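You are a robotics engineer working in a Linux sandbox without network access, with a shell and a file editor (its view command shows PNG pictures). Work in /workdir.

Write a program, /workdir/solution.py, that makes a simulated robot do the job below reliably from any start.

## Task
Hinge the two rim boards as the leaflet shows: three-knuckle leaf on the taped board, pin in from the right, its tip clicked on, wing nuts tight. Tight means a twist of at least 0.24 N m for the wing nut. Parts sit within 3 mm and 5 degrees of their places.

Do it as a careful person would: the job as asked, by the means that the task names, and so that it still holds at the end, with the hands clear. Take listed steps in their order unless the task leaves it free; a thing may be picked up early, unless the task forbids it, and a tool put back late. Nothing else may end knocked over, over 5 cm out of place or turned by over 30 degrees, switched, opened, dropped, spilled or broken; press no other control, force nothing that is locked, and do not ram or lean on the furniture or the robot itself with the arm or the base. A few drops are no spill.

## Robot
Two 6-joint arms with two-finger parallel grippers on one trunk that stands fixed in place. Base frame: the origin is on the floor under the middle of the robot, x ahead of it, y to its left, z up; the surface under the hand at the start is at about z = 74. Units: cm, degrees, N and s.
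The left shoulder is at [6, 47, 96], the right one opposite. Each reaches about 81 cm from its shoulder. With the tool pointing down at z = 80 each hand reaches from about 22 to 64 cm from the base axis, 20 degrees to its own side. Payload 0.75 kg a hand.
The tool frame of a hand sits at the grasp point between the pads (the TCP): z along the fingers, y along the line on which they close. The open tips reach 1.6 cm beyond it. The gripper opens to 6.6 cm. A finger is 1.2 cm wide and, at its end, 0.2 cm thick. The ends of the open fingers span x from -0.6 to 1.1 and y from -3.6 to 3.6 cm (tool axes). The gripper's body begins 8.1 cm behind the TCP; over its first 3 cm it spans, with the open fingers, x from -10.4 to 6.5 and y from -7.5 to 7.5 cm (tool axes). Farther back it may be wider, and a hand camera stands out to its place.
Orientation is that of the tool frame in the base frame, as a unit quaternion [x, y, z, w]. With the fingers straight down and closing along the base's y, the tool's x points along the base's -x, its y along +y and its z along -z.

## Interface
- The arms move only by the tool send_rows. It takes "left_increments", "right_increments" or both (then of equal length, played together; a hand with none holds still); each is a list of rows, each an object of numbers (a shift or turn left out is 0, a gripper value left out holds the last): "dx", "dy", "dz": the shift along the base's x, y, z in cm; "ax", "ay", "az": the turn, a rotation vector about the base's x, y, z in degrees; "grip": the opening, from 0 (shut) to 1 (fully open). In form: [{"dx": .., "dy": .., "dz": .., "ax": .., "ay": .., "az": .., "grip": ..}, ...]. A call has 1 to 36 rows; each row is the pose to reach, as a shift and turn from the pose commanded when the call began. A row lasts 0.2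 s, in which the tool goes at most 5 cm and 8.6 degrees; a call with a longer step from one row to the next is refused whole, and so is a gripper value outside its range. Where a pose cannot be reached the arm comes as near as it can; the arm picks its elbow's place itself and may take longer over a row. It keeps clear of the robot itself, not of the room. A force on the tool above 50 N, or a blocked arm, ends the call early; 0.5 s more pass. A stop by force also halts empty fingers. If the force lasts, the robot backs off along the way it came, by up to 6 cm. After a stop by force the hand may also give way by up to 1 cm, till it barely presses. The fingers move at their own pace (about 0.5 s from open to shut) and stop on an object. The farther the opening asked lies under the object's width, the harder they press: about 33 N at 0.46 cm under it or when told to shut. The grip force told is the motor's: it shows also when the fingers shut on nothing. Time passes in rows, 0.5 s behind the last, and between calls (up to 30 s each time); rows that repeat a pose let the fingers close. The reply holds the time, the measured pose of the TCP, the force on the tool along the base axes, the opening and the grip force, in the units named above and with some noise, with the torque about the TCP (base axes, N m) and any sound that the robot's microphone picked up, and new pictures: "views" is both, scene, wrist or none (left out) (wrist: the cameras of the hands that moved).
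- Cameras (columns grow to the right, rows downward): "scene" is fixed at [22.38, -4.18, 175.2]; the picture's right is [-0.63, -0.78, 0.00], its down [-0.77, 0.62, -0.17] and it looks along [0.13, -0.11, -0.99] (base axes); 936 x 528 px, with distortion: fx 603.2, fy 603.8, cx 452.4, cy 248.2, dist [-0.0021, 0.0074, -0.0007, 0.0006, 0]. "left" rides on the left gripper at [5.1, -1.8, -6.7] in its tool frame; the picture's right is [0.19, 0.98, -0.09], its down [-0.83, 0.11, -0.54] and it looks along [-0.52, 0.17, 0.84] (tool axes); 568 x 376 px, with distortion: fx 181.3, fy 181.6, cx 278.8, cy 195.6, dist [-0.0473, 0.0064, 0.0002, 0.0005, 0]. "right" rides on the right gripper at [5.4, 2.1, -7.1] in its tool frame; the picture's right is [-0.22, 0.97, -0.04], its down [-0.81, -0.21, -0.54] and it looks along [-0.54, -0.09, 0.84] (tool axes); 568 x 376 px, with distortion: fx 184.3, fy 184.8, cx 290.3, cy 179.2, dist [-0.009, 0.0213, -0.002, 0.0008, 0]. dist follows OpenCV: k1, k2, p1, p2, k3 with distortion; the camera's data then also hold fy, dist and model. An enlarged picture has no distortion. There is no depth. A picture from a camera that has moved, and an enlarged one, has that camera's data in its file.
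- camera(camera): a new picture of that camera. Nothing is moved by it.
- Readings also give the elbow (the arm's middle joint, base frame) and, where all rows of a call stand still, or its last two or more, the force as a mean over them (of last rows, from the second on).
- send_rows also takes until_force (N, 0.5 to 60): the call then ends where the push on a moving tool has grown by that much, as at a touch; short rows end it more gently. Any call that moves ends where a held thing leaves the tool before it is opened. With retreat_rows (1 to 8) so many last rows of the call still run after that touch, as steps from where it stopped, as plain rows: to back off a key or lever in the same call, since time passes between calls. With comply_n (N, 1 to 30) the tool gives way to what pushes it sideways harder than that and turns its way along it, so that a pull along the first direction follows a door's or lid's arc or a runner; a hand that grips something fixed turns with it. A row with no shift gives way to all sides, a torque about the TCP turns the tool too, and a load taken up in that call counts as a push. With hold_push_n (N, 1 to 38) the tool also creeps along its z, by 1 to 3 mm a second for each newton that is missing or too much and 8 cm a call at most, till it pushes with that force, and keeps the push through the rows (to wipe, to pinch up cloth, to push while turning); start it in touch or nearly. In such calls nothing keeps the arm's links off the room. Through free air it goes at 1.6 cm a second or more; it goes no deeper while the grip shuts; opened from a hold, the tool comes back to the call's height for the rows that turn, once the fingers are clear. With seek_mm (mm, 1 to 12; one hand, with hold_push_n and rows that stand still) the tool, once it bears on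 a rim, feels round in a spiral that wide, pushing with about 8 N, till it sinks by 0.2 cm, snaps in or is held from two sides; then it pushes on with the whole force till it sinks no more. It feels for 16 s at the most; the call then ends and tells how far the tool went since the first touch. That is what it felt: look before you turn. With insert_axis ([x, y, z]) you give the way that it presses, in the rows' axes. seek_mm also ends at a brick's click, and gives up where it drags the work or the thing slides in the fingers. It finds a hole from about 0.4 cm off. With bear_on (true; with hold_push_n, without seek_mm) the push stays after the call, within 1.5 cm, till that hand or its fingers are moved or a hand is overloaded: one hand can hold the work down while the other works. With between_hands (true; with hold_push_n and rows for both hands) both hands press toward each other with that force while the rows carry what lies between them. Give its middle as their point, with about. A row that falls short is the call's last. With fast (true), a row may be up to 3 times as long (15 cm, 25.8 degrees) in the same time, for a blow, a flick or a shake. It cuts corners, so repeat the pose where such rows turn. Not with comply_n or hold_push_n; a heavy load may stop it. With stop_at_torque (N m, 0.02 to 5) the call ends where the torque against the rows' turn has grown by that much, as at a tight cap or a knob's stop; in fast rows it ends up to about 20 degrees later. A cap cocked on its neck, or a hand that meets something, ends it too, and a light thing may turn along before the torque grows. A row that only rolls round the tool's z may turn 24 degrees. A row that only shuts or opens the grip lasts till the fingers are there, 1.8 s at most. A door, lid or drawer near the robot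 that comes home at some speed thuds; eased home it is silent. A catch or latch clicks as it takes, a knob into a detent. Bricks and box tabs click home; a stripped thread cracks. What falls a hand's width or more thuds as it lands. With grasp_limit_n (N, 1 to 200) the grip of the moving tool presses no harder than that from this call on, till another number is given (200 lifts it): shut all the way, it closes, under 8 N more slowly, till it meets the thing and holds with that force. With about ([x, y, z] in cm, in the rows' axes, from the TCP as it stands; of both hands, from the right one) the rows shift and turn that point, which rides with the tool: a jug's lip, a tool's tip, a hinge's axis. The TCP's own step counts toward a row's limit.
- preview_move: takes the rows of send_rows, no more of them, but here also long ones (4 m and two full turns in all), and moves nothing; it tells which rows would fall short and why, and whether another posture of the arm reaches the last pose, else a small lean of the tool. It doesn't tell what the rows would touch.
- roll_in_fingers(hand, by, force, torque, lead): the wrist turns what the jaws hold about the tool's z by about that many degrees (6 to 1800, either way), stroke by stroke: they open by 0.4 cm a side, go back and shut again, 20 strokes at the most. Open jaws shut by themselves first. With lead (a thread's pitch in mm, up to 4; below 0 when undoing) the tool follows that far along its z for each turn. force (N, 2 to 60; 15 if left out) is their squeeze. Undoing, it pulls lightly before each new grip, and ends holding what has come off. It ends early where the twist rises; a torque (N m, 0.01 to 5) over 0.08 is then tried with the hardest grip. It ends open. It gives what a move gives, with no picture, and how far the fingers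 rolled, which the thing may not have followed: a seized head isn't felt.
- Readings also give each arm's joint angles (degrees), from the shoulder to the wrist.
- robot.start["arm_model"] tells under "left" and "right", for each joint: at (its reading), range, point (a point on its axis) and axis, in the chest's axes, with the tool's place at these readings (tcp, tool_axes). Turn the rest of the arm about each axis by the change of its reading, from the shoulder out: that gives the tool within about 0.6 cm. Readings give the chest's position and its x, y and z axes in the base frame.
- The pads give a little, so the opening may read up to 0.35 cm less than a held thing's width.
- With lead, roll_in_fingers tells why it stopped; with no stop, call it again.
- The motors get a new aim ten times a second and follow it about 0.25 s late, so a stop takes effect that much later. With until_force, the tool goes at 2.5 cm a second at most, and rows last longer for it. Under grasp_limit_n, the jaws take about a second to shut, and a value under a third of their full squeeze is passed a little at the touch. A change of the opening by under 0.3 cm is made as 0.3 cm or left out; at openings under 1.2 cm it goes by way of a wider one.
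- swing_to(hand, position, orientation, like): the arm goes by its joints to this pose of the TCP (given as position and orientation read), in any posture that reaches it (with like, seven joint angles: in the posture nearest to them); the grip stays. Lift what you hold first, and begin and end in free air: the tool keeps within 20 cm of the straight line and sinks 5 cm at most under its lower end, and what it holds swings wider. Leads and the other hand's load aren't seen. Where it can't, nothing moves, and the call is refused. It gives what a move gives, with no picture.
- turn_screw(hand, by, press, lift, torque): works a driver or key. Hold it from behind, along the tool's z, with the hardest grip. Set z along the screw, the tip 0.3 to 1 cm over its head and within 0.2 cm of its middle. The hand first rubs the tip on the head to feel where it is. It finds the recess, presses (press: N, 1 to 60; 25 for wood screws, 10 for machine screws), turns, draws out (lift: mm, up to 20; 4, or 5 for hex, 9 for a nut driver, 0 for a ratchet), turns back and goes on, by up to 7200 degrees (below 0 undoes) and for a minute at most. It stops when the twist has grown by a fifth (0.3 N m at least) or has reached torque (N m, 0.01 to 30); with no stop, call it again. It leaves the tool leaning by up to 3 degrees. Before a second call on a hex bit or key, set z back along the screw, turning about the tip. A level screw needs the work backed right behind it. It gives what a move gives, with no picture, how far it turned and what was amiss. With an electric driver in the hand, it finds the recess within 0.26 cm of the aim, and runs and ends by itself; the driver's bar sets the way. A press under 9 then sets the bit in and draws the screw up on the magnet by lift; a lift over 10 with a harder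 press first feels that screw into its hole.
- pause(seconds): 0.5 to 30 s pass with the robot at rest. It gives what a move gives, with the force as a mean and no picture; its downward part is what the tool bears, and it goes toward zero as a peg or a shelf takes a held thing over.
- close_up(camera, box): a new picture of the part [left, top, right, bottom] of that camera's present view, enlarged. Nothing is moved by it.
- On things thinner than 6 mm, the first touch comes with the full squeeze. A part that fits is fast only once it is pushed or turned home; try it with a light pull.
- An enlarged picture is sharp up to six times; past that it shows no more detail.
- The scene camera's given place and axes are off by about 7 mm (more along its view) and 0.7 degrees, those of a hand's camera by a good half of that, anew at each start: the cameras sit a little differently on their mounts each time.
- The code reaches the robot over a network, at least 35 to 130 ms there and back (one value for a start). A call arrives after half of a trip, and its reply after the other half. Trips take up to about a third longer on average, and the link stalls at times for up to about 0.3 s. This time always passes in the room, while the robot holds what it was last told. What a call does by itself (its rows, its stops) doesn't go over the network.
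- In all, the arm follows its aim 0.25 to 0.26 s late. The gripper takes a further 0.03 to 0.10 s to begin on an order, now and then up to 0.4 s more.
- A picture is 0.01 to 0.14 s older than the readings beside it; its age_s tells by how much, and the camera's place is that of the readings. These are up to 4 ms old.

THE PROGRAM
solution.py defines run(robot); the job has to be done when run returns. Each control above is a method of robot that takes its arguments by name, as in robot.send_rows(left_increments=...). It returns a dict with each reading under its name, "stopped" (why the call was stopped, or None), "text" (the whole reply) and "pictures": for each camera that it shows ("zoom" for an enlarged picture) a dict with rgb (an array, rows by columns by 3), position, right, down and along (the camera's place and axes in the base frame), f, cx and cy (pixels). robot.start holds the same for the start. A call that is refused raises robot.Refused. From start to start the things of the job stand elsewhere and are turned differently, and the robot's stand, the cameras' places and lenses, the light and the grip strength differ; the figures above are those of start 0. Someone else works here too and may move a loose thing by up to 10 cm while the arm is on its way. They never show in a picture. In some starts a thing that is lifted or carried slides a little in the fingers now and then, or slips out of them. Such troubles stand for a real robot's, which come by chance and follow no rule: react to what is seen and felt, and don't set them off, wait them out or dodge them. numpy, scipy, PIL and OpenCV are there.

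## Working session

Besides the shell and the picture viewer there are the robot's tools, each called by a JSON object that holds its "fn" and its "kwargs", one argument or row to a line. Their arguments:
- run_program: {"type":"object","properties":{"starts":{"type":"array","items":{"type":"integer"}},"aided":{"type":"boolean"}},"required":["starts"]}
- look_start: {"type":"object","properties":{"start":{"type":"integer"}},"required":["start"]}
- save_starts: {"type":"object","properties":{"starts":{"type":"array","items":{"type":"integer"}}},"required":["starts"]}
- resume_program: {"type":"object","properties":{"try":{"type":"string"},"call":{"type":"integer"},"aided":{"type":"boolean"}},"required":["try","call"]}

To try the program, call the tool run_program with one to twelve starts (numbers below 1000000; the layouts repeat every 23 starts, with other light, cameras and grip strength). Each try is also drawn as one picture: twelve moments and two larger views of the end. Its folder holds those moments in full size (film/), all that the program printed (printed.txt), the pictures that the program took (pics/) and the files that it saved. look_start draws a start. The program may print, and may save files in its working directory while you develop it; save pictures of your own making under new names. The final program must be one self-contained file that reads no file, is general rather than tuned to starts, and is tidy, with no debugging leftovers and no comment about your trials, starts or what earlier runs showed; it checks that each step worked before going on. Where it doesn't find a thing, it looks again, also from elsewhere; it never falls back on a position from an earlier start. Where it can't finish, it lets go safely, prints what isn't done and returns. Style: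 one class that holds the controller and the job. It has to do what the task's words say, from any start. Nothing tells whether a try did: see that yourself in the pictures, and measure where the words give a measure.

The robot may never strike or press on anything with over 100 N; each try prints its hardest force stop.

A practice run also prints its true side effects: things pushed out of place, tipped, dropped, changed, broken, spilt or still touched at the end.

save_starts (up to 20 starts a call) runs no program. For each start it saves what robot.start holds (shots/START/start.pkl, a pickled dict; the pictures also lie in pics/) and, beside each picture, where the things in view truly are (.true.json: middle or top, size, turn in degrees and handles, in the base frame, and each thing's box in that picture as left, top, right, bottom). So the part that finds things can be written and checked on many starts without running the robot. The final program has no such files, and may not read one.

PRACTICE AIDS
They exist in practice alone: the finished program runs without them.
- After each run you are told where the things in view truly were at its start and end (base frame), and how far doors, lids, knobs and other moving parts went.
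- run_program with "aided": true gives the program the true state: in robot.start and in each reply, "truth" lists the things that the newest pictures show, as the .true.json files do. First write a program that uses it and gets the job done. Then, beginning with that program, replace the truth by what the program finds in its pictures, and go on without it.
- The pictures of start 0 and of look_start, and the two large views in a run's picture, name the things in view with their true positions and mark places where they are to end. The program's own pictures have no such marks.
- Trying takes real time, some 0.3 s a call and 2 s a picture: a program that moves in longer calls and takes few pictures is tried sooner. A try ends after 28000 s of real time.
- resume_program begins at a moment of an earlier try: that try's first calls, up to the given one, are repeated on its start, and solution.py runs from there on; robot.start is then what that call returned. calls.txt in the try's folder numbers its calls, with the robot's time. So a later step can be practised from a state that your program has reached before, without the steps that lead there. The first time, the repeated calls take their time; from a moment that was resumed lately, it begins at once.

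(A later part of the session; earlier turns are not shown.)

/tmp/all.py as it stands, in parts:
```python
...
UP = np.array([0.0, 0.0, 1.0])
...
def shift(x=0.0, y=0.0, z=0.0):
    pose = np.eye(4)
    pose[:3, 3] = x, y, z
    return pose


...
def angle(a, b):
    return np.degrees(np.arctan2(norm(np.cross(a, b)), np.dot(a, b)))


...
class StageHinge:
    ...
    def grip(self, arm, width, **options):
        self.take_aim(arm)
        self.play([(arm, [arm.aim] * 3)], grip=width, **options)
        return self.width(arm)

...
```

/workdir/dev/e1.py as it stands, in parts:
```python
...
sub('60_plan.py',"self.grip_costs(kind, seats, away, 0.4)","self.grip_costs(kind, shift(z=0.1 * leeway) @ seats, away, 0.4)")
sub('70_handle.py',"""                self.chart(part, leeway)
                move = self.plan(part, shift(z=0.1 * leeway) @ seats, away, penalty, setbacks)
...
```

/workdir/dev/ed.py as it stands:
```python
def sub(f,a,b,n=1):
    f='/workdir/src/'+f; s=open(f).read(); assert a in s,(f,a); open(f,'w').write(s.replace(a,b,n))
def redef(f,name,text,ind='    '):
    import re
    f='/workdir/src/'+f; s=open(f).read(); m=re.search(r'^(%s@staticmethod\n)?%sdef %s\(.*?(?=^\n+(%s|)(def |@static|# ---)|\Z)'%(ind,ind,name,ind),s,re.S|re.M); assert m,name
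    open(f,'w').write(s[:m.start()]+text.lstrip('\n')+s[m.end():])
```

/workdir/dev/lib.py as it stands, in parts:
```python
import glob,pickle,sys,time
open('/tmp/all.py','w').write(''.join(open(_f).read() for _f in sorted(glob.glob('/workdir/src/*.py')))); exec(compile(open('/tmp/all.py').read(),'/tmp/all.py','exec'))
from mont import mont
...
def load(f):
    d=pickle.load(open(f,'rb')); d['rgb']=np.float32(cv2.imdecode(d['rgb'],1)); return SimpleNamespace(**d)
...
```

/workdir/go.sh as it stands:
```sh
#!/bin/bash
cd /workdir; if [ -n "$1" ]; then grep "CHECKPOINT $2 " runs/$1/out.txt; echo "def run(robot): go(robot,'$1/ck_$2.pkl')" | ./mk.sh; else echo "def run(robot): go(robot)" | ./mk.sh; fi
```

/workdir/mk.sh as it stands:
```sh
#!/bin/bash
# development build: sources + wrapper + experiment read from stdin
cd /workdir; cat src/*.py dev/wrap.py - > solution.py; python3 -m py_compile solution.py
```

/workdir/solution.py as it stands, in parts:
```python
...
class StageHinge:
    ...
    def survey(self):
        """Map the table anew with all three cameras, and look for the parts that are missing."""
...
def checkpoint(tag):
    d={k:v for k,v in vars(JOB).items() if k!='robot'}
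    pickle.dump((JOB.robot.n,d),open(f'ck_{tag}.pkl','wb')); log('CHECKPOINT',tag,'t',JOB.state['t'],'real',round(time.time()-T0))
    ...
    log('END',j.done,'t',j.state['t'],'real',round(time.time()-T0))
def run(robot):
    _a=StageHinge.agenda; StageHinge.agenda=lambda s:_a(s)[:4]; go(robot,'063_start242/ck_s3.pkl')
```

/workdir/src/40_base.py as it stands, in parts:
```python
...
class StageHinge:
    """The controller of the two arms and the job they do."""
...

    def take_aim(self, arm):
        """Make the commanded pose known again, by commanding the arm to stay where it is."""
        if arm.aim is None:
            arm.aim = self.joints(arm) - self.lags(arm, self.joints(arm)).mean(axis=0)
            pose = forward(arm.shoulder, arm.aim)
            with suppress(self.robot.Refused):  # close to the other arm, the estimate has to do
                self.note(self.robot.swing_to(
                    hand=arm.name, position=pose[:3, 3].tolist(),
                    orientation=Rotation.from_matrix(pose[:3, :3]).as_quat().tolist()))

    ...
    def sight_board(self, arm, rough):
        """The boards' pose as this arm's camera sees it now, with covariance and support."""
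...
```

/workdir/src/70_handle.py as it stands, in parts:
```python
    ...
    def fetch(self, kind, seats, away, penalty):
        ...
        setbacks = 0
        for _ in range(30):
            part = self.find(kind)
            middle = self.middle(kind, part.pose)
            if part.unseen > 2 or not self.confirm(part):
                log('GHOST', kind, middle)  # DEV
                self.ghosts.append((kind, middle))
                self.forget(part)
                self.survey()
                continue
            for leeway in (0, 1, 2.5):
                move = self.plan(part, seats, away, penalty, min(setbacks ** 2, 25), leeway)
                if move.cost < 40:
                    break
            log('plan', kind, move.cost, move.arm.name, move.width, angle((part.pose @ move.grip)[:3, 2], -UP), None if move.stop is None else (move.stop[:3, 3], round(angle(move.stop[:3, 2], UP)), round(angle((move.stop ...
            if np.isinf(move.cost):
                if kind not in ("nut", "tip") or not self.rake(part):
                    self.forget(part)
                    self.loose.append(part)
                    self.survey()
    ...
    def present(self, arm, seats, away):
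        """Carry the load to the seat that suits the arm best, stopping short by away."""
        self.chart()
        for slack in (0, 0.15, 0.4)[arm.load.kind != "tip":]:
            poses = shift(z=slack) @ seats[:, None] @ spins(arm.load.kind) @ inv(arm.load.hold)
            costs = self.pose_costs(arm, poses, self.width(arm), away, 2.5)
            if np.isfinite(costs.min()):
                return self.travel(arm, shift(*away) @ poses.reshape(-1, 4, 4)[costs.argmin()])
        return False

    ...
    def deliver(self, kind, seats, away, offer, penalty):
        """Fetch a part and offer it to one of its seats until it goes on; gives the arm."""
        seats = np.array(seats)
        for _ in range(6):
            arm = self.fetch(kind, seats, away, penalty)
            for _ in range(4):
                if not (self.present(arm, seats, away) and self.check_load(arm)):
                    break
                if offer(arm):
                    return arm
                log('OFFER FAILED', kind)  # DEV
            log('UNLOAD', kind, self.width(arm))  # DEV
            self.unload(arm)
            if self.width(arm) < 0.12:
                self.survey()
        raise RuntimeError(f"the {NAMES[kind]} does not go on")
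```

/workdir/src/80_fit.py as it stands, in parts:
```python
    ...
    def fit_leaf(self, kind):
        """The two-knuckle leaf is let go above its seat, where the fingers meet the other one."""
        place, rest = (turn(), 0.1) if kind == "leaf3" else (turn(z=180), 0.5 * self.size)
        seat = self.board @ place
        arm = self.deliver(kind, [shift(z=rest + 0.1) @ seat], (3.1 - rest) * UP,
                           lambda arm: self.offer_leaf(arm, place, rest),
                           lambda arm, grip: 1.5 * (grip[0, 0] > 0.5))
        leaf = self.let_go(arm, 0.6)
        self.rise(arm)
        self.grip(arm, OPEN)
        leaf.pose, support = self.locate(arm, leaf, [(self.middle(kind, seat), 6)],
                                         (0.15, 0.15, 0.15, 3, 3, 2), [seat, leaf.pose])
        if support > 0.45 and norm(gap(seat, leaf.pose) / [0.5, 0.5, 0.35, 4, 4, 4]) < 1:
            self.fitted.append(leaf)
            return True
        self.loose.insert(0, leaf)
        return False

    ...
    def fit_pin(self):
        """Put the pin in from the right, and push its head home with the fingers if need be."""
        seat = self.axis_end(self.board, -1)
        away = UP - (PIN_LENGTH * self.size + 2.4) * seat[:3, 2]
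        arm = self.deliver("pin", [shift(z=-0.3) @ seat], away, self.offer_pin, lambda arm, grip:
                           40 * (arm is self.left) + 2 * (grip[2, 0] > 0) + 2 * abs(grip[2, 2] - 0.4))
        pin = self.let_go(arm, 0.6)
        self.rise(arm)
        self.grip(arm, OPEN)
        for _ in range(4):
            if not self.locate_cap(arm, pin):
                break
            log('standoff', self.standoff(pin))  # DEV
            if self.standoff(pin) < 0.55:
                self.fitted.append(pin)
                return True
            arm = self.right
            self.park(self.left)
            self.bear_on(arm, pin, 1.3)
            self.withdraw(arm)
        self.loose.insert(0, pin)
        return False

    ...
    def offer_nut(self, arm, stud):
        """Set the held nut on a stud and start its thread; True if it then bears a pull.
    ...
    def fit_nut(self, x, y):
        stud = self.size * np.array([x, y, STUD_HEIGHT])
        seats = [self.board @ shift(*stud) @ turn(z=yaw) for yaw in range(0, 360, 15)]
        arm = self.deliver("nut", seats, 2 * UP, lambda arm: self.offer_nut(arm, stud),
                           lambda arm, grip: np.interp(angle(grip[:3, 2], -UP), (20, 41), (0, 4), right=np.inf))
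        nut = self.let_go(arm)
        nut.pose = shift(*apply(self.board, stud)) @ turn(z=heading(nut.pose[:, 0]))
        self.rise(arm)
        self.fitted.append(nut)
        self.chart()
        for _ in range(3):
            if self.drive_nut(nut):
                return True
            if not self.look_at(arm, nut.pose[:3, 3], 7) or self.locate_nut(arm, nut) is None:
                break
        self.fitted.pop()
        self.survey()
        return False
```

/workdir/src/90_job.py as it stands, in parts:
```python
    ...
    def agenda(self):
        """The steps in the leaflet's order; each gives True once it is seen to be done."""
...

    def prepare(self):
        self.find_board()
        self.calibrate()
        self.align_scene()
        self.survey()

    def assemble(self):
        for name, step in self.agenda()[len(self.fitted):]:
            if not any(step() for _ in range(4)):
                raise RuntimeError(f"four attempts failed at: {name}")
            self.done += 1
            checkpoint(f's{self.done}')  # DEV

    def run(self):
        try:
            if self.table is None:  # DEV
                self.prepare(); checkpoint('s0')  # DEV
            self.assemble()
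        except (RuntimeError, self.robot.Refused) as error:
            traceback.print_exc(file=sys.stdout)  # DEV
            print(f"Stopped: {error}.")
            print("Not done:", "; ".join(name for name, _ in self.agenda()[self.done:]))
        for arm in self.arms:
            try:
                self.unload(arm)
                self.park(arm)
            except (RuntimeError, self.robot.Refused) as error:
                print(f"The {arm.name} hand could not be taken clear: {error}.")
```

```bash
cd /workdir && cat src/10_geom.py src/15_kin.py; sed -n 25,240p src/20_shapes.py
```

```text
"""Fit a loose-pin stage hinge to two boards: leaves, pin, tip and four wing nuts.

Lengths are in cm, angles in degrees, poses are 4x4 matrices. The parts are found by
fitting the outlines of their models to the edges in the pictures.
"""
from contextlib import suppress
from itertools import product
from types import SimpleNamespace

import cv2
import numpy as np
from scipy.optimize import least_squares
from scipy.spatial import ConvexHull
from scipy.spatial.transform import Rotation

# ---------------------------------------------------------------- poses

HANDS = ("left", "right")
UP = np.array([0.0, 0.0, 1.0])
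inv = np.linalg.inv
norm = np.linalg.norm


def shift(x=0.0, y=0.0, z=0.0):
    pose = np.eye(4)
    pose[:3, 3] = x, y, z
    return pose


def turn(x=0.0, y=0.0, z=0.0):
    """The pose of a rotation vector."""
    pose = np.eye(4)
    pose[:3, :3] = cv2.Rodrigues(np.radians([float(x), float(y), float(z)]))[0]
    return pose


def nudged(pose, change):
    """The pose shifted by change[:3] and turned about its own origin by change[3:6]."""
    out = turn(*change[3:6]) @ pose
    out[:3, 3] = pose[:3, 3] + change[:3]
    return out


def gap(start, end):
    """The change for which nudged(start, change) is end."""
    spin = Rotation.from_matrix(end[:3, :3] @ start[:3, :3].T).as_rotvec(degrees=True)
    return np.r_[end[:3, 3] - start[:3, 3], spin]


def apply(pose, points):
    """Points moved by one pose, or rows of points moved by each of many poses."""
    offset = pose[:3, 3] if pose.ndim == 2 else pose[..., None, :3, 3]
    return np.asarray(points) @ pose[..., :3, :3].swapaxes(-1, -2) + offset


def heading(vector):
    return np.degrees(np.arctan2(vector[1], vector[0]))


def angle(a, b):
    return np.degrees(np.arctan2(norm(np.cross(a, b)), np.dot(a, b)))


def wrapped(degrees, period=360.0):
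    return (degrees + period / 2) % period - period / 2


# ---------------------------------------------------------------- kinematics
# Joints: waist, shoulder, elbow, forearm roll, wrist pitch, wrist roll.

UPPER_ARM = np.array([6.0, 0.0, 30.0])
FOREARM, HAND = 30.0, 19.98
JOINT_LOW = np.array([-120, -60, 28, -150, 12, -168])
JOINT_HIGH = np.array([120, 64, 150, 150, 118, 168])
STIFFNESS = np.radians([125, 265, 250, 78, 108, 14.4])  # N m per degree
SHOULDER, ROLL = np.eye(6)[[1, 5]]


def forward(shoulder, q):
    return (shift(*shoulder) @ turn(z=q[0]) @ turn(y=q[1]) @ shift(*UPPER_ARM) @ turn(y=q[2] - 90)
            @ shift(FOREARM) @ turn(x=q[3]) @ turn(y=q[4]) @ turn(x=q[5]) @ shift(HAND)
            @ turn(y=90))


def inverse(shoulder, pose):
    """Joint angles for tool poses, elbow up and wrist bent forward; NaN out of reach."""
    x, y, z = np.moveaxis(pose[..., :3, 3] - HAND * pose[..., :3, 2] - shoulder, -1, 0)
    span, upper = np.sqrt(x * x + y * y + z * z), norm(UPPER_ARM)
    span = np.where((span > 5) & (span < upper + FOREARM), span, np.nan)
    waist, rise = np.arctan2(y, x), np.arcsin(z / span)
    at_shoulder, at_wrist = (np.arccos((a * a + span * span - b * b) / (2 * a * span))
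                             for a, b in ((upper, FOREARM), (FOREARM, upper)))
    lean = np.arctan2(UPPER_ARM[2], UPPER_ARM[0]) - rise - at_shoulder
    droop = at_wrist - rise
    ahead = np.stack([np.cos(droop) * np.cos(waist), np.cos(droop) * np.sin(waist),
                      -np.sin(droop)], axis=-1)
    aside = np.stack([-np.sin(waist), np.cos(waist), 0 * waist], axis=-1)
    m = np.stack([ahead, aside, np.cross(ahead, aside)], axis=-2) @ pose[..., :3, :3]
    return np.degrees(np.stack([
        waist, lean, np.pi / 2 + droop - lean, np.arctan2(m[..., 1, 2], -m[..., 2, 2]),
        np.arccos(np.clip(m[..., 0, 2], -1, 1)), np.arctan2(m[..., 0, 1], -m[..., 0, 0])], axis=-1))


def joint_room(q):
    """How far joint angles stay inside their working ranges; negative outside."""
    return np.nan_to_num(np.minimum(q - JOINT_LOW, JOINT_HIGH - q).min(axis=-1), nan=-90)


def jacobian(shoulder, q, point=(0, 0, 0)):
    """Shift of a point of the tool, and the tool's turn, per degree of each joint."""
    pose, *moved = (forward(shoulder, q + 0.01 * e) @ shift(*point) for e in np.eye(7, 6, -1))
    return np.array([gap(pose, other) for other in moved]).T / 0.01


def arm_balls(shoulder, q):
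    """Centres and radii of balls that enclose an arm."""
    tool = forward(shoulder, q)
    elbow = apply(shift(*shoulder) @ turn(z=q[0]) @ turn(y=q[1]), UPPER_ARM)
    hand = apply(tool, [(0, 0, -HAND), (0, 4, -10), (0, -4, -10), (-7, 0, -11), (3, 0, -8),
                        (0, 0, -3)])
    centres = np.vstack([np.linspace(shoulder, elbow, 6), np.linspace(elbow, hand[0], 6), hand])
    return centres, np.r_[[6.0] * 13, 4.5, 4.5, 4.5, 4.0, 4.0]


def pointing(point, bearing, tilt, roll=0.0):
    """Tool pose at a point, its fingers tilted from straight down towards a bearing."""
    return shift(*point) @ turn(z=bearing) @ turn(y=180 - tilt) @ turn(z=roll)

# Twists in N m, well above the 0.24 asked for, since the readings include friction. A nut counts
# as tight once it has withstood the first, or three times the second where the fingers slip off.
TIGHT, FIRM = 0.6, 0.45


def solid(points):
    """A convex body: its corners and its face planes."""
    hull = ConvexHull(points)
    return hull.points[hull.vertices], np.unique(hull.equations.round(6), axis=0)


def box(xs, ys, zs):
    return np.array([(x, y, z) for x in xs for y in ys for z in zs], float)


def ring(radius, z, centre=(0.0, 0.0)):
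    a = np.linspace(0, 2 * np.pi, 33)
    return np.c_[centre[0] + radius * np.cos(a), centre[1] + radius * np.sin(a), np.full(33, z)]


def lathe(profile, centre=(0.0, 0.0)):
    """Corners of the body that (radius, z) pairs make when spun about z."""
    return np.vstack([ring(radius, z, centre) for radius, z in profile])


def make_shape(size, bodies, marks=(), point=np.inf):
    """Convex bodies, whose silhouettes show, and lines that show on their faces.

    The outline beyond the height point is short but telling, and gets more weight.
    """
    return SimpleNamespace(solids=[solid(size * body) for body in bodies], point=size * point,
                           marks=[size * np.array(mark, float) for mark in marks])


def board_shape(size):
    length, width, height = BOARD
    studs = [lathe([(0.29, 0), (0.29, STUD_HEIGHT - 0.07), (0.22, STUD_HEIGHT)], (x, y))
             for x in (-STUD_X, STUD_X) for y in (-STUD_Y, STUD_Y)]
    block = np.vstack([box((-length, length), (-width, width), (-height, -0.1)),
                       box((0.1 - length, length - 0.1), (0.1 - width, width - 0.1), [0])])
    lines = [[(x, 0.2 - width, 0), (x, width - 0.2, 0)] for x in (-0.11, 0.11, 8.075, 10.23)]
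    return make_shape(size, [block] + studs, lines)


def brackets_shape(size):
    """The lugs that hold the boards to the table."""
    return make_shape(size, [box(xs, (side * BOARD[1], side * 9.1), (-BOARD[2], 0.6 - BOARD[2]))
                             for xs in ((4.2, 6.55), (-8.2, -5.85)) for side in (1, -1)])


def leaf_shape(size, knuckles):
    """Origin under the middle of the hinge axis, the plate towards x."""
    barrel = apply(shift(z=AXIS_HEIGHT) @ turn(x=90), lathe([(0.6, -0.81), (0.6, 0.81)]))
    bodies = [box((0.72, 4.95), (-4.37, 4.37), (0, PLATE))]
    for y in (np.arange(knuckles) - (knuckles - 1) / 2) * 3.53:
        web = box((0.4, 0.8), (-0.81, 0.81), (0.05, 0.45))
        bodies.append(np.vstack([barrel, web]) + (0, y, 0))
    return make_shape(size, bodies, [ring(0.35, PLATE, (STUD_X, y)) for y in (-STUD_Y, STUD_Y)])


def cap_body():
    return lathe([(CAP_RADIUS, 0), (CAP_RADIUS, -1.47), (0.48, -CAP_LENGTH)])


def pin_shape(size):
    """Origin under the head, z towards the point."""
    shaft = lathe([(0.285, 0), (0.285, PIN_LENGTH - 0.52), (0.215, PIN_LENGTH - 0.15),
                   (0.11, PIN_LENGTH)])
    return make_shape(size, [cap_body(), shaft], point=PIN_LENGTH - 0.6)


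def tip_shape(size):
    """Origin in the mouth of the bore, z out of it."""
    return make_shape(size, [cap_body()])


def nut_shape(size):
    """Origin in the middle of the seat, z up the bore, the wings along y."""
    edge = [(0.5, 0.12), (0.79, 0.12), (1.57, 0.9), (1.59, 1.49), (1.54, 1.67), (1.375, 1.77),
            (1.12, 1.775), (0.95, 1.68), (0.5, 0.96)]
    wing = np.array([(x, y, z) for x in (-0.14, 0.14) for y, z in edge])
    hub = lathe([(0.635, 0), (0.54, 0.92)])
    return make_shape(size, [hub, wing, wing * (1, -1, 1)], [ring(0.33, 0), ring(0.33, 0.92)])


def finger_shape(width):
    """Both fingers at an opening, in the tool's frame."""
    root = [(1.72, 0.66, -5), (-2.56, 0.66, -5), (2.12, 3.08, -5), (-2.0, 3.08, -5)]
    finger = np.vstack([box((-0.17, 0.84), (0, 0.18), [FINGER_END[2]]), root]) + (0, width / 2, 0)
    return make_shape(1, [finger, finger * (1, -1, 1)])


def make_part(kind, pose, score=1.0):
    """A thing that has been seen; unseen counts how often a hand about to take it missed it."""
    return SimpleNamespace(kind=kind, pose=pose, score=score, rolled=False, unseen=0)


def stances(kind, size):
    """The ways a part rests on a level surface, with its middle over the origin."""
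    if kind == "nut":
        poses = [shift(-0.8, 0, 0.635) @ turn(y=90), np.eye(4)]
    elif kind == "tip":
        poses = [shift(CAP_LENGTH / 2, 0, CAP_RADIUS) @ turn(y=90), turn(y=180)]
    elif kind == "pin":
        poses = [shift(-4, 0, CAP_RADIUS) @ turn(y=92)]
    else:
        poses = [shift(-2.2)]
    return [shift(*pose[:3, 3] * (size - 1)) @ pose for pose in poses]


def overturn(size):
    """What takes a lying leaf on to its other face, in the same place."""
    return shift(0.175 * size, 0, 1.445 * size) @ turn(y=13.8) @ turn(x=180)


def overturned(kind, pose):
    return kind.startswith("leaf") and pose[2, 2] < 0


def lookalikes(kind, pose, size):
    """Changes of a part's pose that change its outline from above but little."""
    if kind == "nut":
        return [turn(z=roll) for roll in (0, -18, 18)]
    if kind == "pin":
        return [shift(z=slide) for slide in (0, -0.3, 0.3)]
    if kind == "tip":
        return [turn()] + [shift(z=-CAP_LENGTH * size) @ turn(x=180)] * int(abs(pose[2, 2]) < 0.5)
    return [turn(), overturn(size)]


def spins(kind):
    """Turns of a part that leave it looking the same."""
    return np.array([turn(z=z) for z in range(0, 360, 12 if kind in ("pin", "tip") else 360)])


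def spun_like(kind, pose, other):
    """Of the poses in which a part looks the same, the one nearest to another pose."""
    m = pose[:3, :3].T @ other[:3, :3]
    period = {"pin": 0.1, "tip": 0.1, "nut": 180}.get(kind, 360)
    return pose @ turn(z=period * round(heading((m[0, 0] + m[1, 1], m[1, 0] - m[0, 1])) / period))


def corners_of(shape):
    return np.vstack([corners for corners, _ in shape.solids])


def grips_for(kind, size):
    """Ways to hold a part: the tool's poses in the part's frame, the widths, and costs."""
    rows = []

    def add(centre, frame, width, leans, bites, cost=0.0):
        for lean, flip, (aside, depth) in product(leans, (0, 180), bites):
            pose = (shift(*size * np.array(centre)) @ frame @ turn(y=180 + lean) @ turn(z=flip)
                    @ shift(*(aside, 0, depth) - FINGER_END))
            rows.append((pose, width * size, cost + 0.5 * abs(aside) + 0.5 * (bites[0][1] - depth)))

    if kind == "nut":
        add((0, 0, 1.2), turn(), NUT_SPAN, range(-130, 131, 10),
            [(0, 0.7), (0, 0.4), (0.3, 0.3), (-0.3, 0.3)])
    elif kind in ("pin", "tip"):
        add((0, 0, -0.95), turn(), 2 * CAP_RADIUS, range(50, 181 if kind == "tip" else 136, 5),
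            [(0, 0.45), (0, 0.3)])
        if kind == "tip":
            add((0, 0, -0.95), turn(), 2 * CAP_RADIUS, np.r_[50:71:5, 110:161:5], [(0, 0.1)], 1.5)
    else:
        leans = np.r_[-45:46:7.5, -165:-104:7.5]
        if kind == "leaf3":
            add((0, 0, AXIS_HEIGHT), turn(), 1.62, leans, [(0, 0.1)])
        else:
            add((0, 0, AXIS_HEIGHT), turn(), 5.15, leans, [(0, -0.17)])
        for y, cant in product([0] if kind == "leaf3" else [-1.765, 1.765], (0, -15, -30, -42)):
            add((0, y, AXIS_HEIGHT), turn(y=cant) @ turn(z=90), 1.2, range(-30, 31, 15),
                [(0, 0.5)], 12.0)
        inner = -0.6 if kind == "leaf3" else 0.72
        for side, cant in product((1, -1), (0, -8, 8)):
            add(((inner + 4.95) / 2, side * 3.6, 0.1 - 0.03 * abs(cant)), turn(y=cant) @ turn(z=90),
                4.95 - inner, side * np.arange(20, 56, 5), [(0, 0.35)], 16 + abs(cant) / 4)
    poses, widths, costs = map(np.array, zip(*rows))
    return SimpleNamespace(poses=poses, widths=widths, costs=costs)


def releases(kind, pose):
    """Ways to let go of a part that lay in this pose: tipped by an angle, and from a height."""
    if kind in ("nut", "tip"):
        return [(rock, 0) for rock in (0, -10, 10, -20, 20, -28, 28)]
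    if overturned(kind, pose):
        return [(rock, 0) for rock in (0, 44, 51, 58)]
    return [(0, 0)] if kind == "pin" else [(0, 0), (0, 0.8)]


def push_poses():
    """Tool poses in which a side of the shut fingers bears on the origin along z, and costs."""
    faces = ((0, 11, (0.92, 0)), (180, 20, (-0.32, 0)), (-90, 24, (0.3, 0.36)), (90, 24, (0.3, -0.36)))
    rows = [(spin @ turn(y=270 + slope + lean) @ turn(z=roll + skew) @ shift(-x, -y, -1.17),
             (lean / 10) ** 2 + (skew / 12) ** 2)
            for spin, (roll, slope, (x, y)), lean, skew
            in product(spins("tip"), faces, (-6, 0, 6, 12), (-12, 0, 12))]
    return map(np.array, zip(*rows))


def hand_points(width):
    """Outermost points of the fingers, for one or many openings, and of the hand's body."""
    end, root = box((-0.17, 0.84), [0.2], [1.57]), box((-2.6, 2.1), [3.1], [-5])
    finger = np.vstack([end * (1, 0, 1), *np.linspace(end, root, 9)])
    finger = finger + np.multiply.outer(width, [[0, 0.5, 0]])
    body = np.vstack([box((-10.4, -6), (-2.5, 2.5), [-8.8]), box((-3, 3), (-7.5, 7.5), [-8.1]),
                      box([6.5], (-3, 3), [-6]), box((-4, 4), (-4, 4), [-18])])
    return np.concatenate([finger, finger * (1, -1, 1)], axis=-2), body
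```

```bash
cd /workdir && python3 - <<'E'
import re
s=open('src/40_base.py').read()
for n in ('play','follow','glide','sink','creep','take_aim'):
    s=re.sub(r'^    def %s\(.*?(?=^\n+    (def |@static|# ---)|\Z)'%n,'    <%s>\n'%n,s,flags=re.S|re.M)
print(s)
E
```

```text
# ---------------------------------------------------------------- the job


class StageHinge:
    """The controller of the two arms and the job they do."""

    def __init__(self, robot):
        self.robot = robot
        self.state = robot.start
        self.lenses = robot.start["pictures"]
        self.scene_pose = make_view(self.lenses["scene"]).pose
        self.arms = [self.make_arm(hand) for hand in HANDS]
        self.left, self.right = self.arms
        self.board = self.table = self.table_colour = None
        self.loose, self.fitted, self.ghosts, self.heard = [], [], [], ""
        self.bare, self.rests = np.zeros((2, *GRID.shape[:2]), bool)
        self.heights = self.ceiling = np.full(GRID.shape[:2], 85.0, np.float32)
        self.random = np.random.default_rng(0)
        self.done = 0
        self.resize(1.0)

    def make_arm(self, hand):
        start = self.robot.start
        arm = SimpleNamespace(name=hand, aim=None, errors=np.zeros(9), load=None, parked=False)
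        arm.side = 1 if hand == "left" else -1
        arm.shoulder = np.add(start["chest position"], start["arm_model"][hand]["point"][1])
        arm.told_mount = inv(self.reading(arm)) @ make_view(self.lenses[hand]).pose
        arm.mount = arm.told_mount
        arm.drag = np.zeros((2, 6))
        arm.fingers_seen = arm.bearing = None
        return arm

    def resize(self, size):
        self.size = size
        self.shapes = {"board": board_shape(size), "leaf3": leaf_shape(size, 3),
                       "leaf2": leaf_shape(size, 2), "pin": pin_shape(size),
                       "tip": tip_shape(size), "nut": nut_shape(size),
                       "brackets": brackets_shape(size)}

    # ------------------------------------------------------------ where the hands are

    def reading(self, arm):
        pose = shift(*self.state[arm.name + "_position"])
        pose[:3, :3] = Rotation.from_quat(self.state[arm.name + "_orientation"]).as_matrix()
        return pose

    def joints(self, arm):
        return inverse(arm.shoulder, self.reading(arm))

    def width(self, arm):
        return self.state[arm.name + "_gripper_width"]

    @staticmethod
    def joint_errors(arm, q, errors):
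        """True minus read joint angles: fixed offsets, and sag under the links' weight."""
        pose, slope = forward(arm.shoulder, q), np.zeros(6)
        for joint, sag in zip((1, 3, 4), errors[6:]):
            lower = forward(arm.shoulder, q + np.eye(6)[joint])[2, 3] - pose[2, 3]
            slope[joint] = -sag * lower
        return errors[:6] + slope

    def true_pose(self, arm, q):
        return forward(arm.shoulder, q + self.joint_errors(arm, q, arm.errors))

    def tool(self, arm):
        return self.true_pose(arm, self.joints(arm))

    def solve(self, arm, pose):
        """The joint readings at which the tool truly has this pose."""
        q = inverse(arm.shoulder, pose)
        if np.isnan(q).any():
            raise RuntimeError(f"the {arm.name} hand does not reach that far")
        return q - self.joint_errors(arm, q - arm.errors[:6], arm.errors)

    # ------------------------------------------------------------ motion

    @staticmethod
    def lags(arm, q):
        """Joint readings minus commands at rest, after a rising and after a falling command."""
        lean, droop = np.radians([q[1], q[1] + q[2] - 90])
        lever = 6 * np.cos(lean) + 30 * np.sin(lean) + 18 * np.cos(droop) + 1
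        return arm.drag + [[-0.1, 0.017 * lever - 0.4, 0.15, 0, 0, 0],
                           [0.1, 0.053 * lever + 0.6, 0.75, 0, 0, 0]]

    <take_aim>

    def note(self, reply):
        self.state = reply
        self.heard += reply["text"].partition("heard:")[2]

    <play>

    def commands(self, arm, route, pace):
        """Commands that take the joints along a route, each joint led by its lag."""
        self.take_aim(arm)
        q, aim, path = self.joints(arm), arm.aim, []
        anchor, sense = q, np.zeros(6)
        for goal in route:
            going = np.abs(goal - anchor) > 0.1
            sense = np.where(going, np.sign(goal - anchor), sense)
            anchor = np.where(going, goal, anchor)
            rising, falling = self.lags(arm, goal)
            lag = (rising + falling + sense * (rising - falling)) / 2
            if np.abs(q - lag - aim).max() > 0.7:
                path += self.steps(arm, aim, q - lag, 1.0)
                aim = q - lag
            path += self.steps(arm, aim, goal - lag, pace)
            q, aim = goal, goal - lag
        return path

    @staticmethod
    def steps(arm, start, end, pace):
        """Evenly spaced joint commands, each within pace times the longest row."""
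        rates = [jacobian(arm.shoulder, start + t * (end - start)) @ (end - start)
                 for t in (0, 0.5, 1)]
        rows = max(max(norm(rate[:3]) / 4.5, norm(rate[3:]) / 7.8) for rate in rates)
        return list(np.linspace(start, end, int(rows / pace) + 2)[1:])

    <follow>

    <glide>

    @staticmethod
    def shifted(arm, by):
        """The command moved without a turn: the arm follows small turns less finely."""
        return inverse(arm.shoulder, shift(*by) @ forward(arm.shoulder, arm.aim))

    def taken_up(self, arm, step):
        """The command moved on by a step of the joints, and by their slack in that direction."""
        q = self.joints(arm)
        slack = q - arm.aim - np.where(step > 0, *self.lags(arm, q))
        return arm.aim + step + slack * (slack * step > 0) * np.minimum(1, np.abs(step) / 0.15)

    def recentred(self, arm, point, aside):
        """The command at which waist and elbow shift a point of the tool sideways."""
        slopes = jacobian(arm.shoulder, self.joints(arm) + arm.errors[:6], point)[:3, :3]
        step = np.linalg.solve(slopes, aside).clip(-0.7, 0.7) * [0.6, 0, 0.6]
        return self.taken_up(arm, np.r_[step, 0, 0, 0])

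    <sink>

    <creep>

    def grip(self, arm, width, **options):
        self.take_aim(arm)
        self.play([(arm, [arm.aim] * 3)], grip=width, **options)
        return self.width(arm)

    def travel(self, arm, goal, **options):
        """Go by the joints to a pose, lifting the hand and its load over what is in the way."""
        start, end = self.joints(arm), self.solve(arm, goal)
        route = np.array([start] + self.steps(arm, start, end, 0.6 if arm.load else 0.85))
        points = np.vstack(hand_points(self.width(arm)))
        if arm.load:
            points = np.vstack([points, apply(arm.load.hold, corners_of(self.shapes[arm.load.kind]))])
        spots = apply(np.array([self.true_pose(arm, q) for q in route]), points)
        lever = np.radians(norm((spots - arm.shoulder)[..., :2], axis=-1))
        need = ((lookup(self.ceiling, spots) - spots[..., 2]) / lever).max(axis=1).clip(0, 20)
        lift = np.minimum(np.maximum.accumulate(need), np.maximum.accumulate(need[::-1])[::-1])
        route = np.vstack([route - np.outer(lift, SHOULDER), end])
        if not self.follow(arm, route, **options):
            return False
        last, q = end - route[-3:-1][int(lift[-1] > 0)], self.joints(arm)
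        surprise = q - arm.aim - self.lags(arm, q)
        arm.drag += 0.2 * np.clip(surprise, -0.6, 0.6) * [last > 0.5, last < -0.5]
        if max(-surprise[0, :3].min(), surprise[1, :3].max()) > 0.9:
            log('NOTE aim off', arm.name, q - arm.aim)  # DEV
            arm.aim = None
        return True

    def other(self, arm):
        return self.right if arm is self.left else self.left

    def shaded(self, arm, q, points, eye=None):
        """Which points an arm in this posture hides from an eye, or else from the scene camera."""
        eye = self.scene_pose[:3, 3] if eye is None else eye
        centres, radii = arm_balls(arm.shoulder, q)
        along = (points - eye) @ (centres - eye).T / norm(points - eye, axis=-1, keepdims=True)
        return ((along > 0) & (norm(centres - eye, axis=1) ** 2 - along ** 2 < radii ** 2)).any(-1)

    def park(self, arm):
        """Fold an arm away, to where it hides the least of the table."""
        if not arm.parked:
            self.withdraw(arm)
            table = box(range(28, 68, 3), range(-36, 36, 3), [75])
            poses = [shift(*arm.shoulder) @ turn(z=-arm.side * bearing) @ pointing((21, 0, z), 0, 0)
                     for z in (2, -5) for bearing in (0, 20, 40, 55)]
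            self.travel(arm, min(poses, key=lambda pose: self.shaded(
                arm, inverse(arm.shoulder, pose), table).sum()))
            arm.parked = True

    # ------------------------------------------------------------ pictures

    def photo(self, arm, target, radius):
        """An enlarged picture round a point, by an arm's camera or (None) the scene camera."""
        name = arm.name if arm else "scene"
        lens = self.lenses[name]
        x, y, z = apply(inv(self.tool(arm) @ arm.mount if arm else self.scene_pose), target)
        size, z = np.array(lens["rgb"].shape[1::-1]), max(z, 1.0)
        bend = 1 + lens.get("dist", [0])[0] * min(1.5, (x * x + y * y) / (z * z))
        half = size * np.clip(radius * lens["f"] / z / size[1], 1 / 12, 0.45)
        middle = np.array([lens["cx"], lens["cy"]]) + lens["f"] * bend * np.array([x, y]) / z
        middle = np.clip(middle, half, size - half - 1)
        reply = self.robot.close_up(camera=name, box=np.r_[middle - half, middle + half].tolist())
        view = make_view(reply["pictures"]["zoom"])
        view.pose = self.tool(arm) @ arm.mount if arm else self.scene_pose
        for other in self.arms:
            view.blockers.append((finger_shape(self.width(other)),
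                                  inv(view.pose) @ self.tool(other), 0.08))
        return view

    @staticmethod
    def refit(views, shape, pose, spread, reaches=(16, 10, 6, 4, 3, 3), count=300):
        """A shape's pose fitted to pictures: the pose, its covariance and its support."""
        items = [(view, shape, lambda x, back=inv(view.pose): back @ nudged(pose, x), count)
                 for view in views]
        change, covariance, support = fit_edges(items, spread, reaches)
        return nudged(pose, change), covariance, support.mean()

    # ------------------------------------------------------------ calibration

    def spot_board(self, arm):
        """Look for the blue tape, and for the outline of the boards round it."""
        top = 77.5
        view = self.photo(arm, (50, 0, top), 45)
        red, green, blue = np.moveaxis(cv2.GaussianBlur(view.rgb, (0, 0), 1), 2, 0)
        mask = np.uint8((blue > 1.1 * red + 4) & (green > 0.95 * red))
        _, _, stats, centres = cv2.connectedComponentsWithStats(mask)
        for index in 1 + np.argsort(-stats[1:, cv2.CC_STAT_AREA])[:3]:
            ray = view.pose[:3, :3] @ np.r_[(centres[index] - view.centre) / view.f, 1]
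            tape = view.pose[:3, 3] + ray * (top - view.pose[2, 3]) / ray[2]
            if stats[index, cv2.CC_STAT_AREA] < 25 or norm(tape[:2]) > 90:
                continue
            near = self.photo(arm, tape - (8, 0, 0), 16)
            poses = [shift(*tape) @ shift(-8) @ turn(z=yaw) for yaw in range(-60, 61, 3)]
            _, pose, size = max(((*hit, size) for size in np.arange(0.9, 1.15, 0.03)
                                 for hit in search(near, board_shape(size), poses, 9, 0.3)),
                                key=lambda hit: hit[0], default=(0, poses[0], 1))
            change, _, support = fit_edges(
                [(near, board_shape(size), lambda x: inv(near.pose) @ nudged(pose, x)
                  @ np.diag([1 + x[6]] * 3 + [1]), 500)], [1, 1, 0.2, 2, 2, 3, 0.02])
            if support[0] > 0.55:
                pose = nudged(pose, change)
                self.board = shift(*pose[:3, 3]) @ turn(z=heading(pose[:, 0]))
                self.resize(size * (1 + change[6]))
                return True
        return False

    def find_board(self):
        for arm in self.arms:
            self.park(arm)
        if self.spot_board(None):
            return
        for arm in self.arms:
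            self.travel(arm, pointing((38, arm.side * 12, 108), 0, 10))
            if self.spot_board(arm):
                return
            self.park(arm)
        raise RuntimeError("the boards were not found")

    def sight_board(self, arm, rough):
        """The boards' pose as this arm's camera sees it now, with covariance and support."""
        shape = self.shapes["board"]
        view = self.photo(arm, self.board[:3, 3], 14)
        guesses = [self.board]
        if rough:
            poses = [self.board @ turn(z=yaw) for yaw in (0, -3, 3, -6, 6, -9, 9)]
            guesses += [pose for lift in (0, -1.5, 1.5) for _, pose
                        in search(view, shape, shift(z=lift) @ poses, 5, 0.35, keep=2)]
        fits = [self.refit([view], shape, guess, [1, 1, 1, 3, 3, 3], reaches, 600)
                for guess in guesses
                for reaches in ((40, 25, 16, 10, 6, 4, 3, 3), (14, 10, 6, 4, 3, 3))]
        return view, *max(fits, key=lambda fit: fit[2])

    def calibrate(self):
        """Find the joints' errors, the cameras' places and the kit's size from board views."""
        sights, guess = [], (self.board, self.size)
        for arm in self.arms:
            self.park(self.other(arm))
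            views = []
            for back, side, height, swing, tilt, roll in (
                    (14, 0, 17, 0, 8, 0), (10, 0, 12, 0, 15, 0), (4, 0, 12, 20, 32, 30),
                    (2, 0, 12, 0, 30, 100), (0, 0, 9, 0, 35, 160), (0, 0, 9, 25, 38, 180),
                    (20, 12, 12, -35, 5, 0), (20, -12, 12, 35, 5, 0), (4, 0, 12, -20, 32, -30),
                    (2, 0, 12, 0, 30, -100), (0, 0, 9, -25, 38, 180), (2, 0, 18, 0, 35, -160)):
                bearing = heading(self.board[:3, 3] - arm.shoulder)
                spot = self.board[:3, 3] + apply(turn(z=bearing), (-back, side, height))
                pose = pointing(spot, bearing + swing, tilt, roll)
                while norm(apply(pose, (0, 0, -HAND)) - arm.shoulder) > 58:
                    pose = shift(*apply(turn(z=bearing), (-1, 0, 0))) @ pose
                if joint_room(self.solve(arm, pose)) < 0:
                    continue
                self.travel(arm, pose)
                view, seen, covariance, support = self.sight_board(arm, len(views) < 4)
                if support > 0.6:
                    views.append(view)
                    covariance = 4 * covariance + np.diag([0.03] * 3 + [0.12] * 3) ** 2
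                    sights.append((arm, self.joints(arm), inv(view.pose) @ seen, self.size,
                                   inv(np.linalg.cholesky(covariance))))
                    self.adjust(sights, *guess)
            if len(views) < 5:
                raise RuntimeError(f"the {arm.name} camera does not see the boards")
            self.measure_fingers(arm)
            for _ in range(2):
                misfits = self.adjust(sights, *guess)
                sights = [sight for sight, misfit in zip(sights, misfits) if misfit < 6]
        self.sights = sights

    def measure_fingers(self, arm):
        """Find the fingertips in the hand camera's frame."""
        shots = []
        for width in (1.5, 4, OPEN):
            shape = finger_shape(self.grip(arm, width))
            view = self.photo(arm, apply(self.tool(arm), (0.5, 0, 0.5)), 1.2 + width / 3)
            view.blockers = []
            shots.append((view, shape))
        best = 0.5
        for mount in (shift(z=z) @ arm.mount for z in (0, -0.3, 0.3)):
            change, _, support = fit_edges(
                [(*shot, lambda x: inv(nudged(mount, x)), 400) for shot in shots],
                [0.2] * 3 + [0.3] * 3, (45, 30, 20, 13, 8, 5, 3, 3))
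            if support.mean() > best:
                best = support.mean()
                arm.fingers_seen = apply(inv(nudged(mount, change)), FINGER_END)

    def adjust(self, sights, board, size):
        """Fit the arms' errors and the boards' pose and size; gives each sight's misfit."""
        spread = np.r_[[0.7, 0.7, 0.7, 3, 3, 3, 0.3, 1, 1] * 2, [0.4] * 12, 2, 2, 1, 3, 0.02]

        def misfit(x):
            values = x * spread
            self.board = nudged(board, np.r_[values[30:33], 0, 0, values[33]])
            self.size = size + values[34]
            rows = [x]
            for index, arm in enumerate(self.arms):
                arm.errors = values[9 * index:][:9]
                arm.mount = nudged(arm.told_mount, values[18 + 6 * index:])
                if arm.fingers_seen is not None:
                    rows.append((apply(arm.mount, arm.fingers_seen) - FINGER_END) / 0.015)
            for arm, q, seen, assumed, weight in sights:
                seen = shift(*seen[:3, 3] * (self.size / assumed - 1)) @ seen
                row = weight @ gap(self.board, self.true_pose(arm, q) @ arm.mount @ seen)
                rows.append(row / (1 + row @ row / 25) ** 0.25)
            return rows

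        best = least_squares(lambda x: np.concatenate(misfit(x)), 0 * spread, method="lm", ftol=1e-4)
        rows = misfit(best.x)
        self.resize(self.size)
        return norm(rows[-len(sights):], axis=1)
```

```bash
cd /workdir && python3 - <<'E'
import sys; sys.path.insert(0,'dev')
from ed import *
sub('70_handle.py','for slack in (0, 0.15, 0.4)[arm.load.kind != "tip":]:','for slack in (0, 0.15, 0.4) if arm.load.kind == "tip" else (0.15, 0.4):')
sub('40_base.py','''        self.sights = sights
''','')
sub('40_base.py','''            views = []
            for back, side''','''            good = 0
            for back, side''')
sub('40_base.py','self.sight_board(arm, len(views) < 4)','self.sight_board(arm, good < 4)')
sub('40_base.py','''                    views.append(view)
                    covariance''','''                    good += 1
                    covariance''')
sub('40_base.py','if len(views) < 5:','if good < 5:')
sub('90_job.py','self.agenda()[len(self.fitted):]','self.agenda()[self.done:]')
sub('90_job.py','''            if self.table is None:  # DEV
                self.prepare(); checkpoint('s0')  # DEV
''','''            self.prepare()
''')
sub('90_job.py','''    def prepare(self):
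''','''    def prepare(self):
        if self.table is not None: return  # DEV
''')
sub('90_job.py','''        self.survey()

''','''        self.survey()
        checkpoint('s0')  # DEV

''')
E
cat > dev/final.py <<'E'
import glob,ast,re,collections
s=''.join(l for f in sorted(glob.glob('/workdir/src/*.py')) for l in open(f) if not l.rstrip().endswith('# DEV'))
s=s.replace('for name, step in self.agenda()[self.done:]:','for name, step in self.agenda():')
s=s.rstrip('\n')+'\n\n\ndef run(robot):\n    StageHinge(robot).run()\n'
open('/workdir/solution.py','w').write(s)
t=ast.parse(s); words=collections.Counter(re.findall(r'[A-Za-z_]\w*',s))
for n in ast.walk(t):
    if isinstance(n,ast.FunctionDef):
        if words[n.name]<2: print('unused def',n.name)
        st={x.id for x in ast.walk(n) if isinstance(x,ast.Name) and isinstance(x.ctx,ast.Store)}|{a.arg for a in n.args.args}
        ld={x.id for x in ast.walk(n) if isinstance(x,ast.Name) and isinstance(x.ctx,ast.Load)}
        if st-ld-{'_'}: print('unused in',n.name,st-ld-{'_'})
g={}; exec(s,g); import builtins
print('unused globals',[k for k in g if words[k]==1])
bound={x.id for x in ast.walk(t) if isinstance(x,ast.Name) and isinstance(x.ctx,ast.Store)}|{x.arg for x in ast.walk(t) if isinstance(x,ast.arg)}|{x.name for x in ast.walk(t) if isinstance(x,(ast.FunctionDef,ast.ExceptHandler))}
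print('undefined',{x.id for x in ast.walk(t) if isinstance(x,ast.Name)}-bound-set(g)-set(dir(builtins)))
L=s.split('\n'); print(len(L),'lines; >100:',sum(len(l)>100 for l in L),'>110:',[i+1 for i,l in enumerate(L) if len(l)>110])
E
python3 dev/final.py; grep -nE "#|print\(" solution.py | grep -v "# ---" | cut -c1-150
```

```text
unused def __init__
unused globals []
undefined set()
2122 lines; >100: 47 >110: [2066]
69:# Joints: waist, shoulder, elbow, forearm roll, wrist pitch, wrist roll.
75:STIFFNESS = np.radians([125, 265, 250, 78, 108, 14.4])  # N m per degree
131:# Dimensions are those of a kit of size 1; the size of the kit at hand is measured.
132:# Board frame: origin on the top at the middle of the seam, x towards the tape, z up.
143:TRUNK_FRONT, TRUNK_TOP = 19.5, 83.5  # the low part of the robot that lies between its arms
144:FORK_WIDE, FORK_SNUG, FORK_PLAY = 1.9, 1.3, 32  # openings round a nut's hub, and the free turn
148:# Each kind of part, how many there are, and the least score at which one counts as seen.
150:ALIKE = {"leaf3": "leaf2", "leaf2": "leaf3", "tip": "pin"}  # what else may be taken for a part
151:MOST_LAG = 6.9  # degrees by which a joint may trail its command without counting as blocked
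152:REGRIP = 4.0  # what a put-down costs in a plan
153:# Twists in N m, well above the 0.24 asked for, since the readings include friction. A nut counts
154:# as tight once it has withstood the first, or three times the second where the fingers slip off.
587:def footprint(points):
594:    planes, under = planes @ inv(pose), footprint(apply(pose, corners))
695:            with suppress(self.robot.Refused):  # close to the other arm, the estimate has to do
1149:        return any(lookup(grown(footprint(points), 0.4), middle) for points in outlines)
1162:            clutter &= ~grown(footprint(apply(thing.pose, corners_of(shape))),
1823:        for lead, lift in ((3.2, 0.5), (2.45, 0.35), (2.15, 0.05)):  # over the board's edge
2110:            print(f"Stopped: {error}.")
2111:            print("Not done:", "; ".join(name for name, _ in self.agenda()[self.done:]))
2117:                print(f"The {arm.name} hand could not be taken clear: {error}.")
```

```bash
cd /workdir && python3 - <<'E'
import sys; sys.path.insert(0,'dev')
from ed import *
sub('80_fit.py','''        arm = self.deliver("nut", seats, 2 * UP, lambda arm: self.offer_nut(arm, stud),
                           lambda arm, grip: np.interp(angle(grip[:3, 2], -UP), (20, 41), (0, 4), right=np.inf))
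''','''        arm = self.deliver(
            "nut", seats, 2 * UP, lambda arm: self.offer_nut(arm, stud),
            lambda arm, grip: np.interp(angle(grip[:3, 2], -UP), (20, 41), (0, 4), right=np.inf))
''')
sub('80_fit.py','''        arm = self.deliver("pin", [shift(z=-0.3) @ seat], away, self.offer_pin, lambda arm, grip:
                           40 * (arm is self.left) + 2 * (grip[2, 0] > 0) + 2 * abs(grip[2, 2] - 0.4))
''','''        arm = self.deliver(
            "pin", [shift(z=-0.3) @ seat], away, self.offer_pin,
            lambda arm, grip: 40 * (arm is self.left) + 2 * (grip[2, 0] > 0) + 2 * abs(grip[2, 2] - 0.4))
''')
sub('70_handle.py','''        """Fetch a part and offer it to one of its seats until it goes on; gives the arm."""
''','''        """Fetch a part and offer it to one of its seats until it goes on; gives the arm.

        penalty(arm, grip) is the added cost of offering it with that arm and grip.
        """
''')
sub('90_job.py','except (RuntimeError, self.robot.Refused) as error:','except (RuntimeError, ValueError, self.robot.Refused) as error:',2)
E
grep -c REFUSED runs/06[023]*/out.txt | grep -v ":0"; rm -rf runs/0[0-4]*/v runs/0[0-4]*/pics; ./go.sh
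```

```text
(no output)
```

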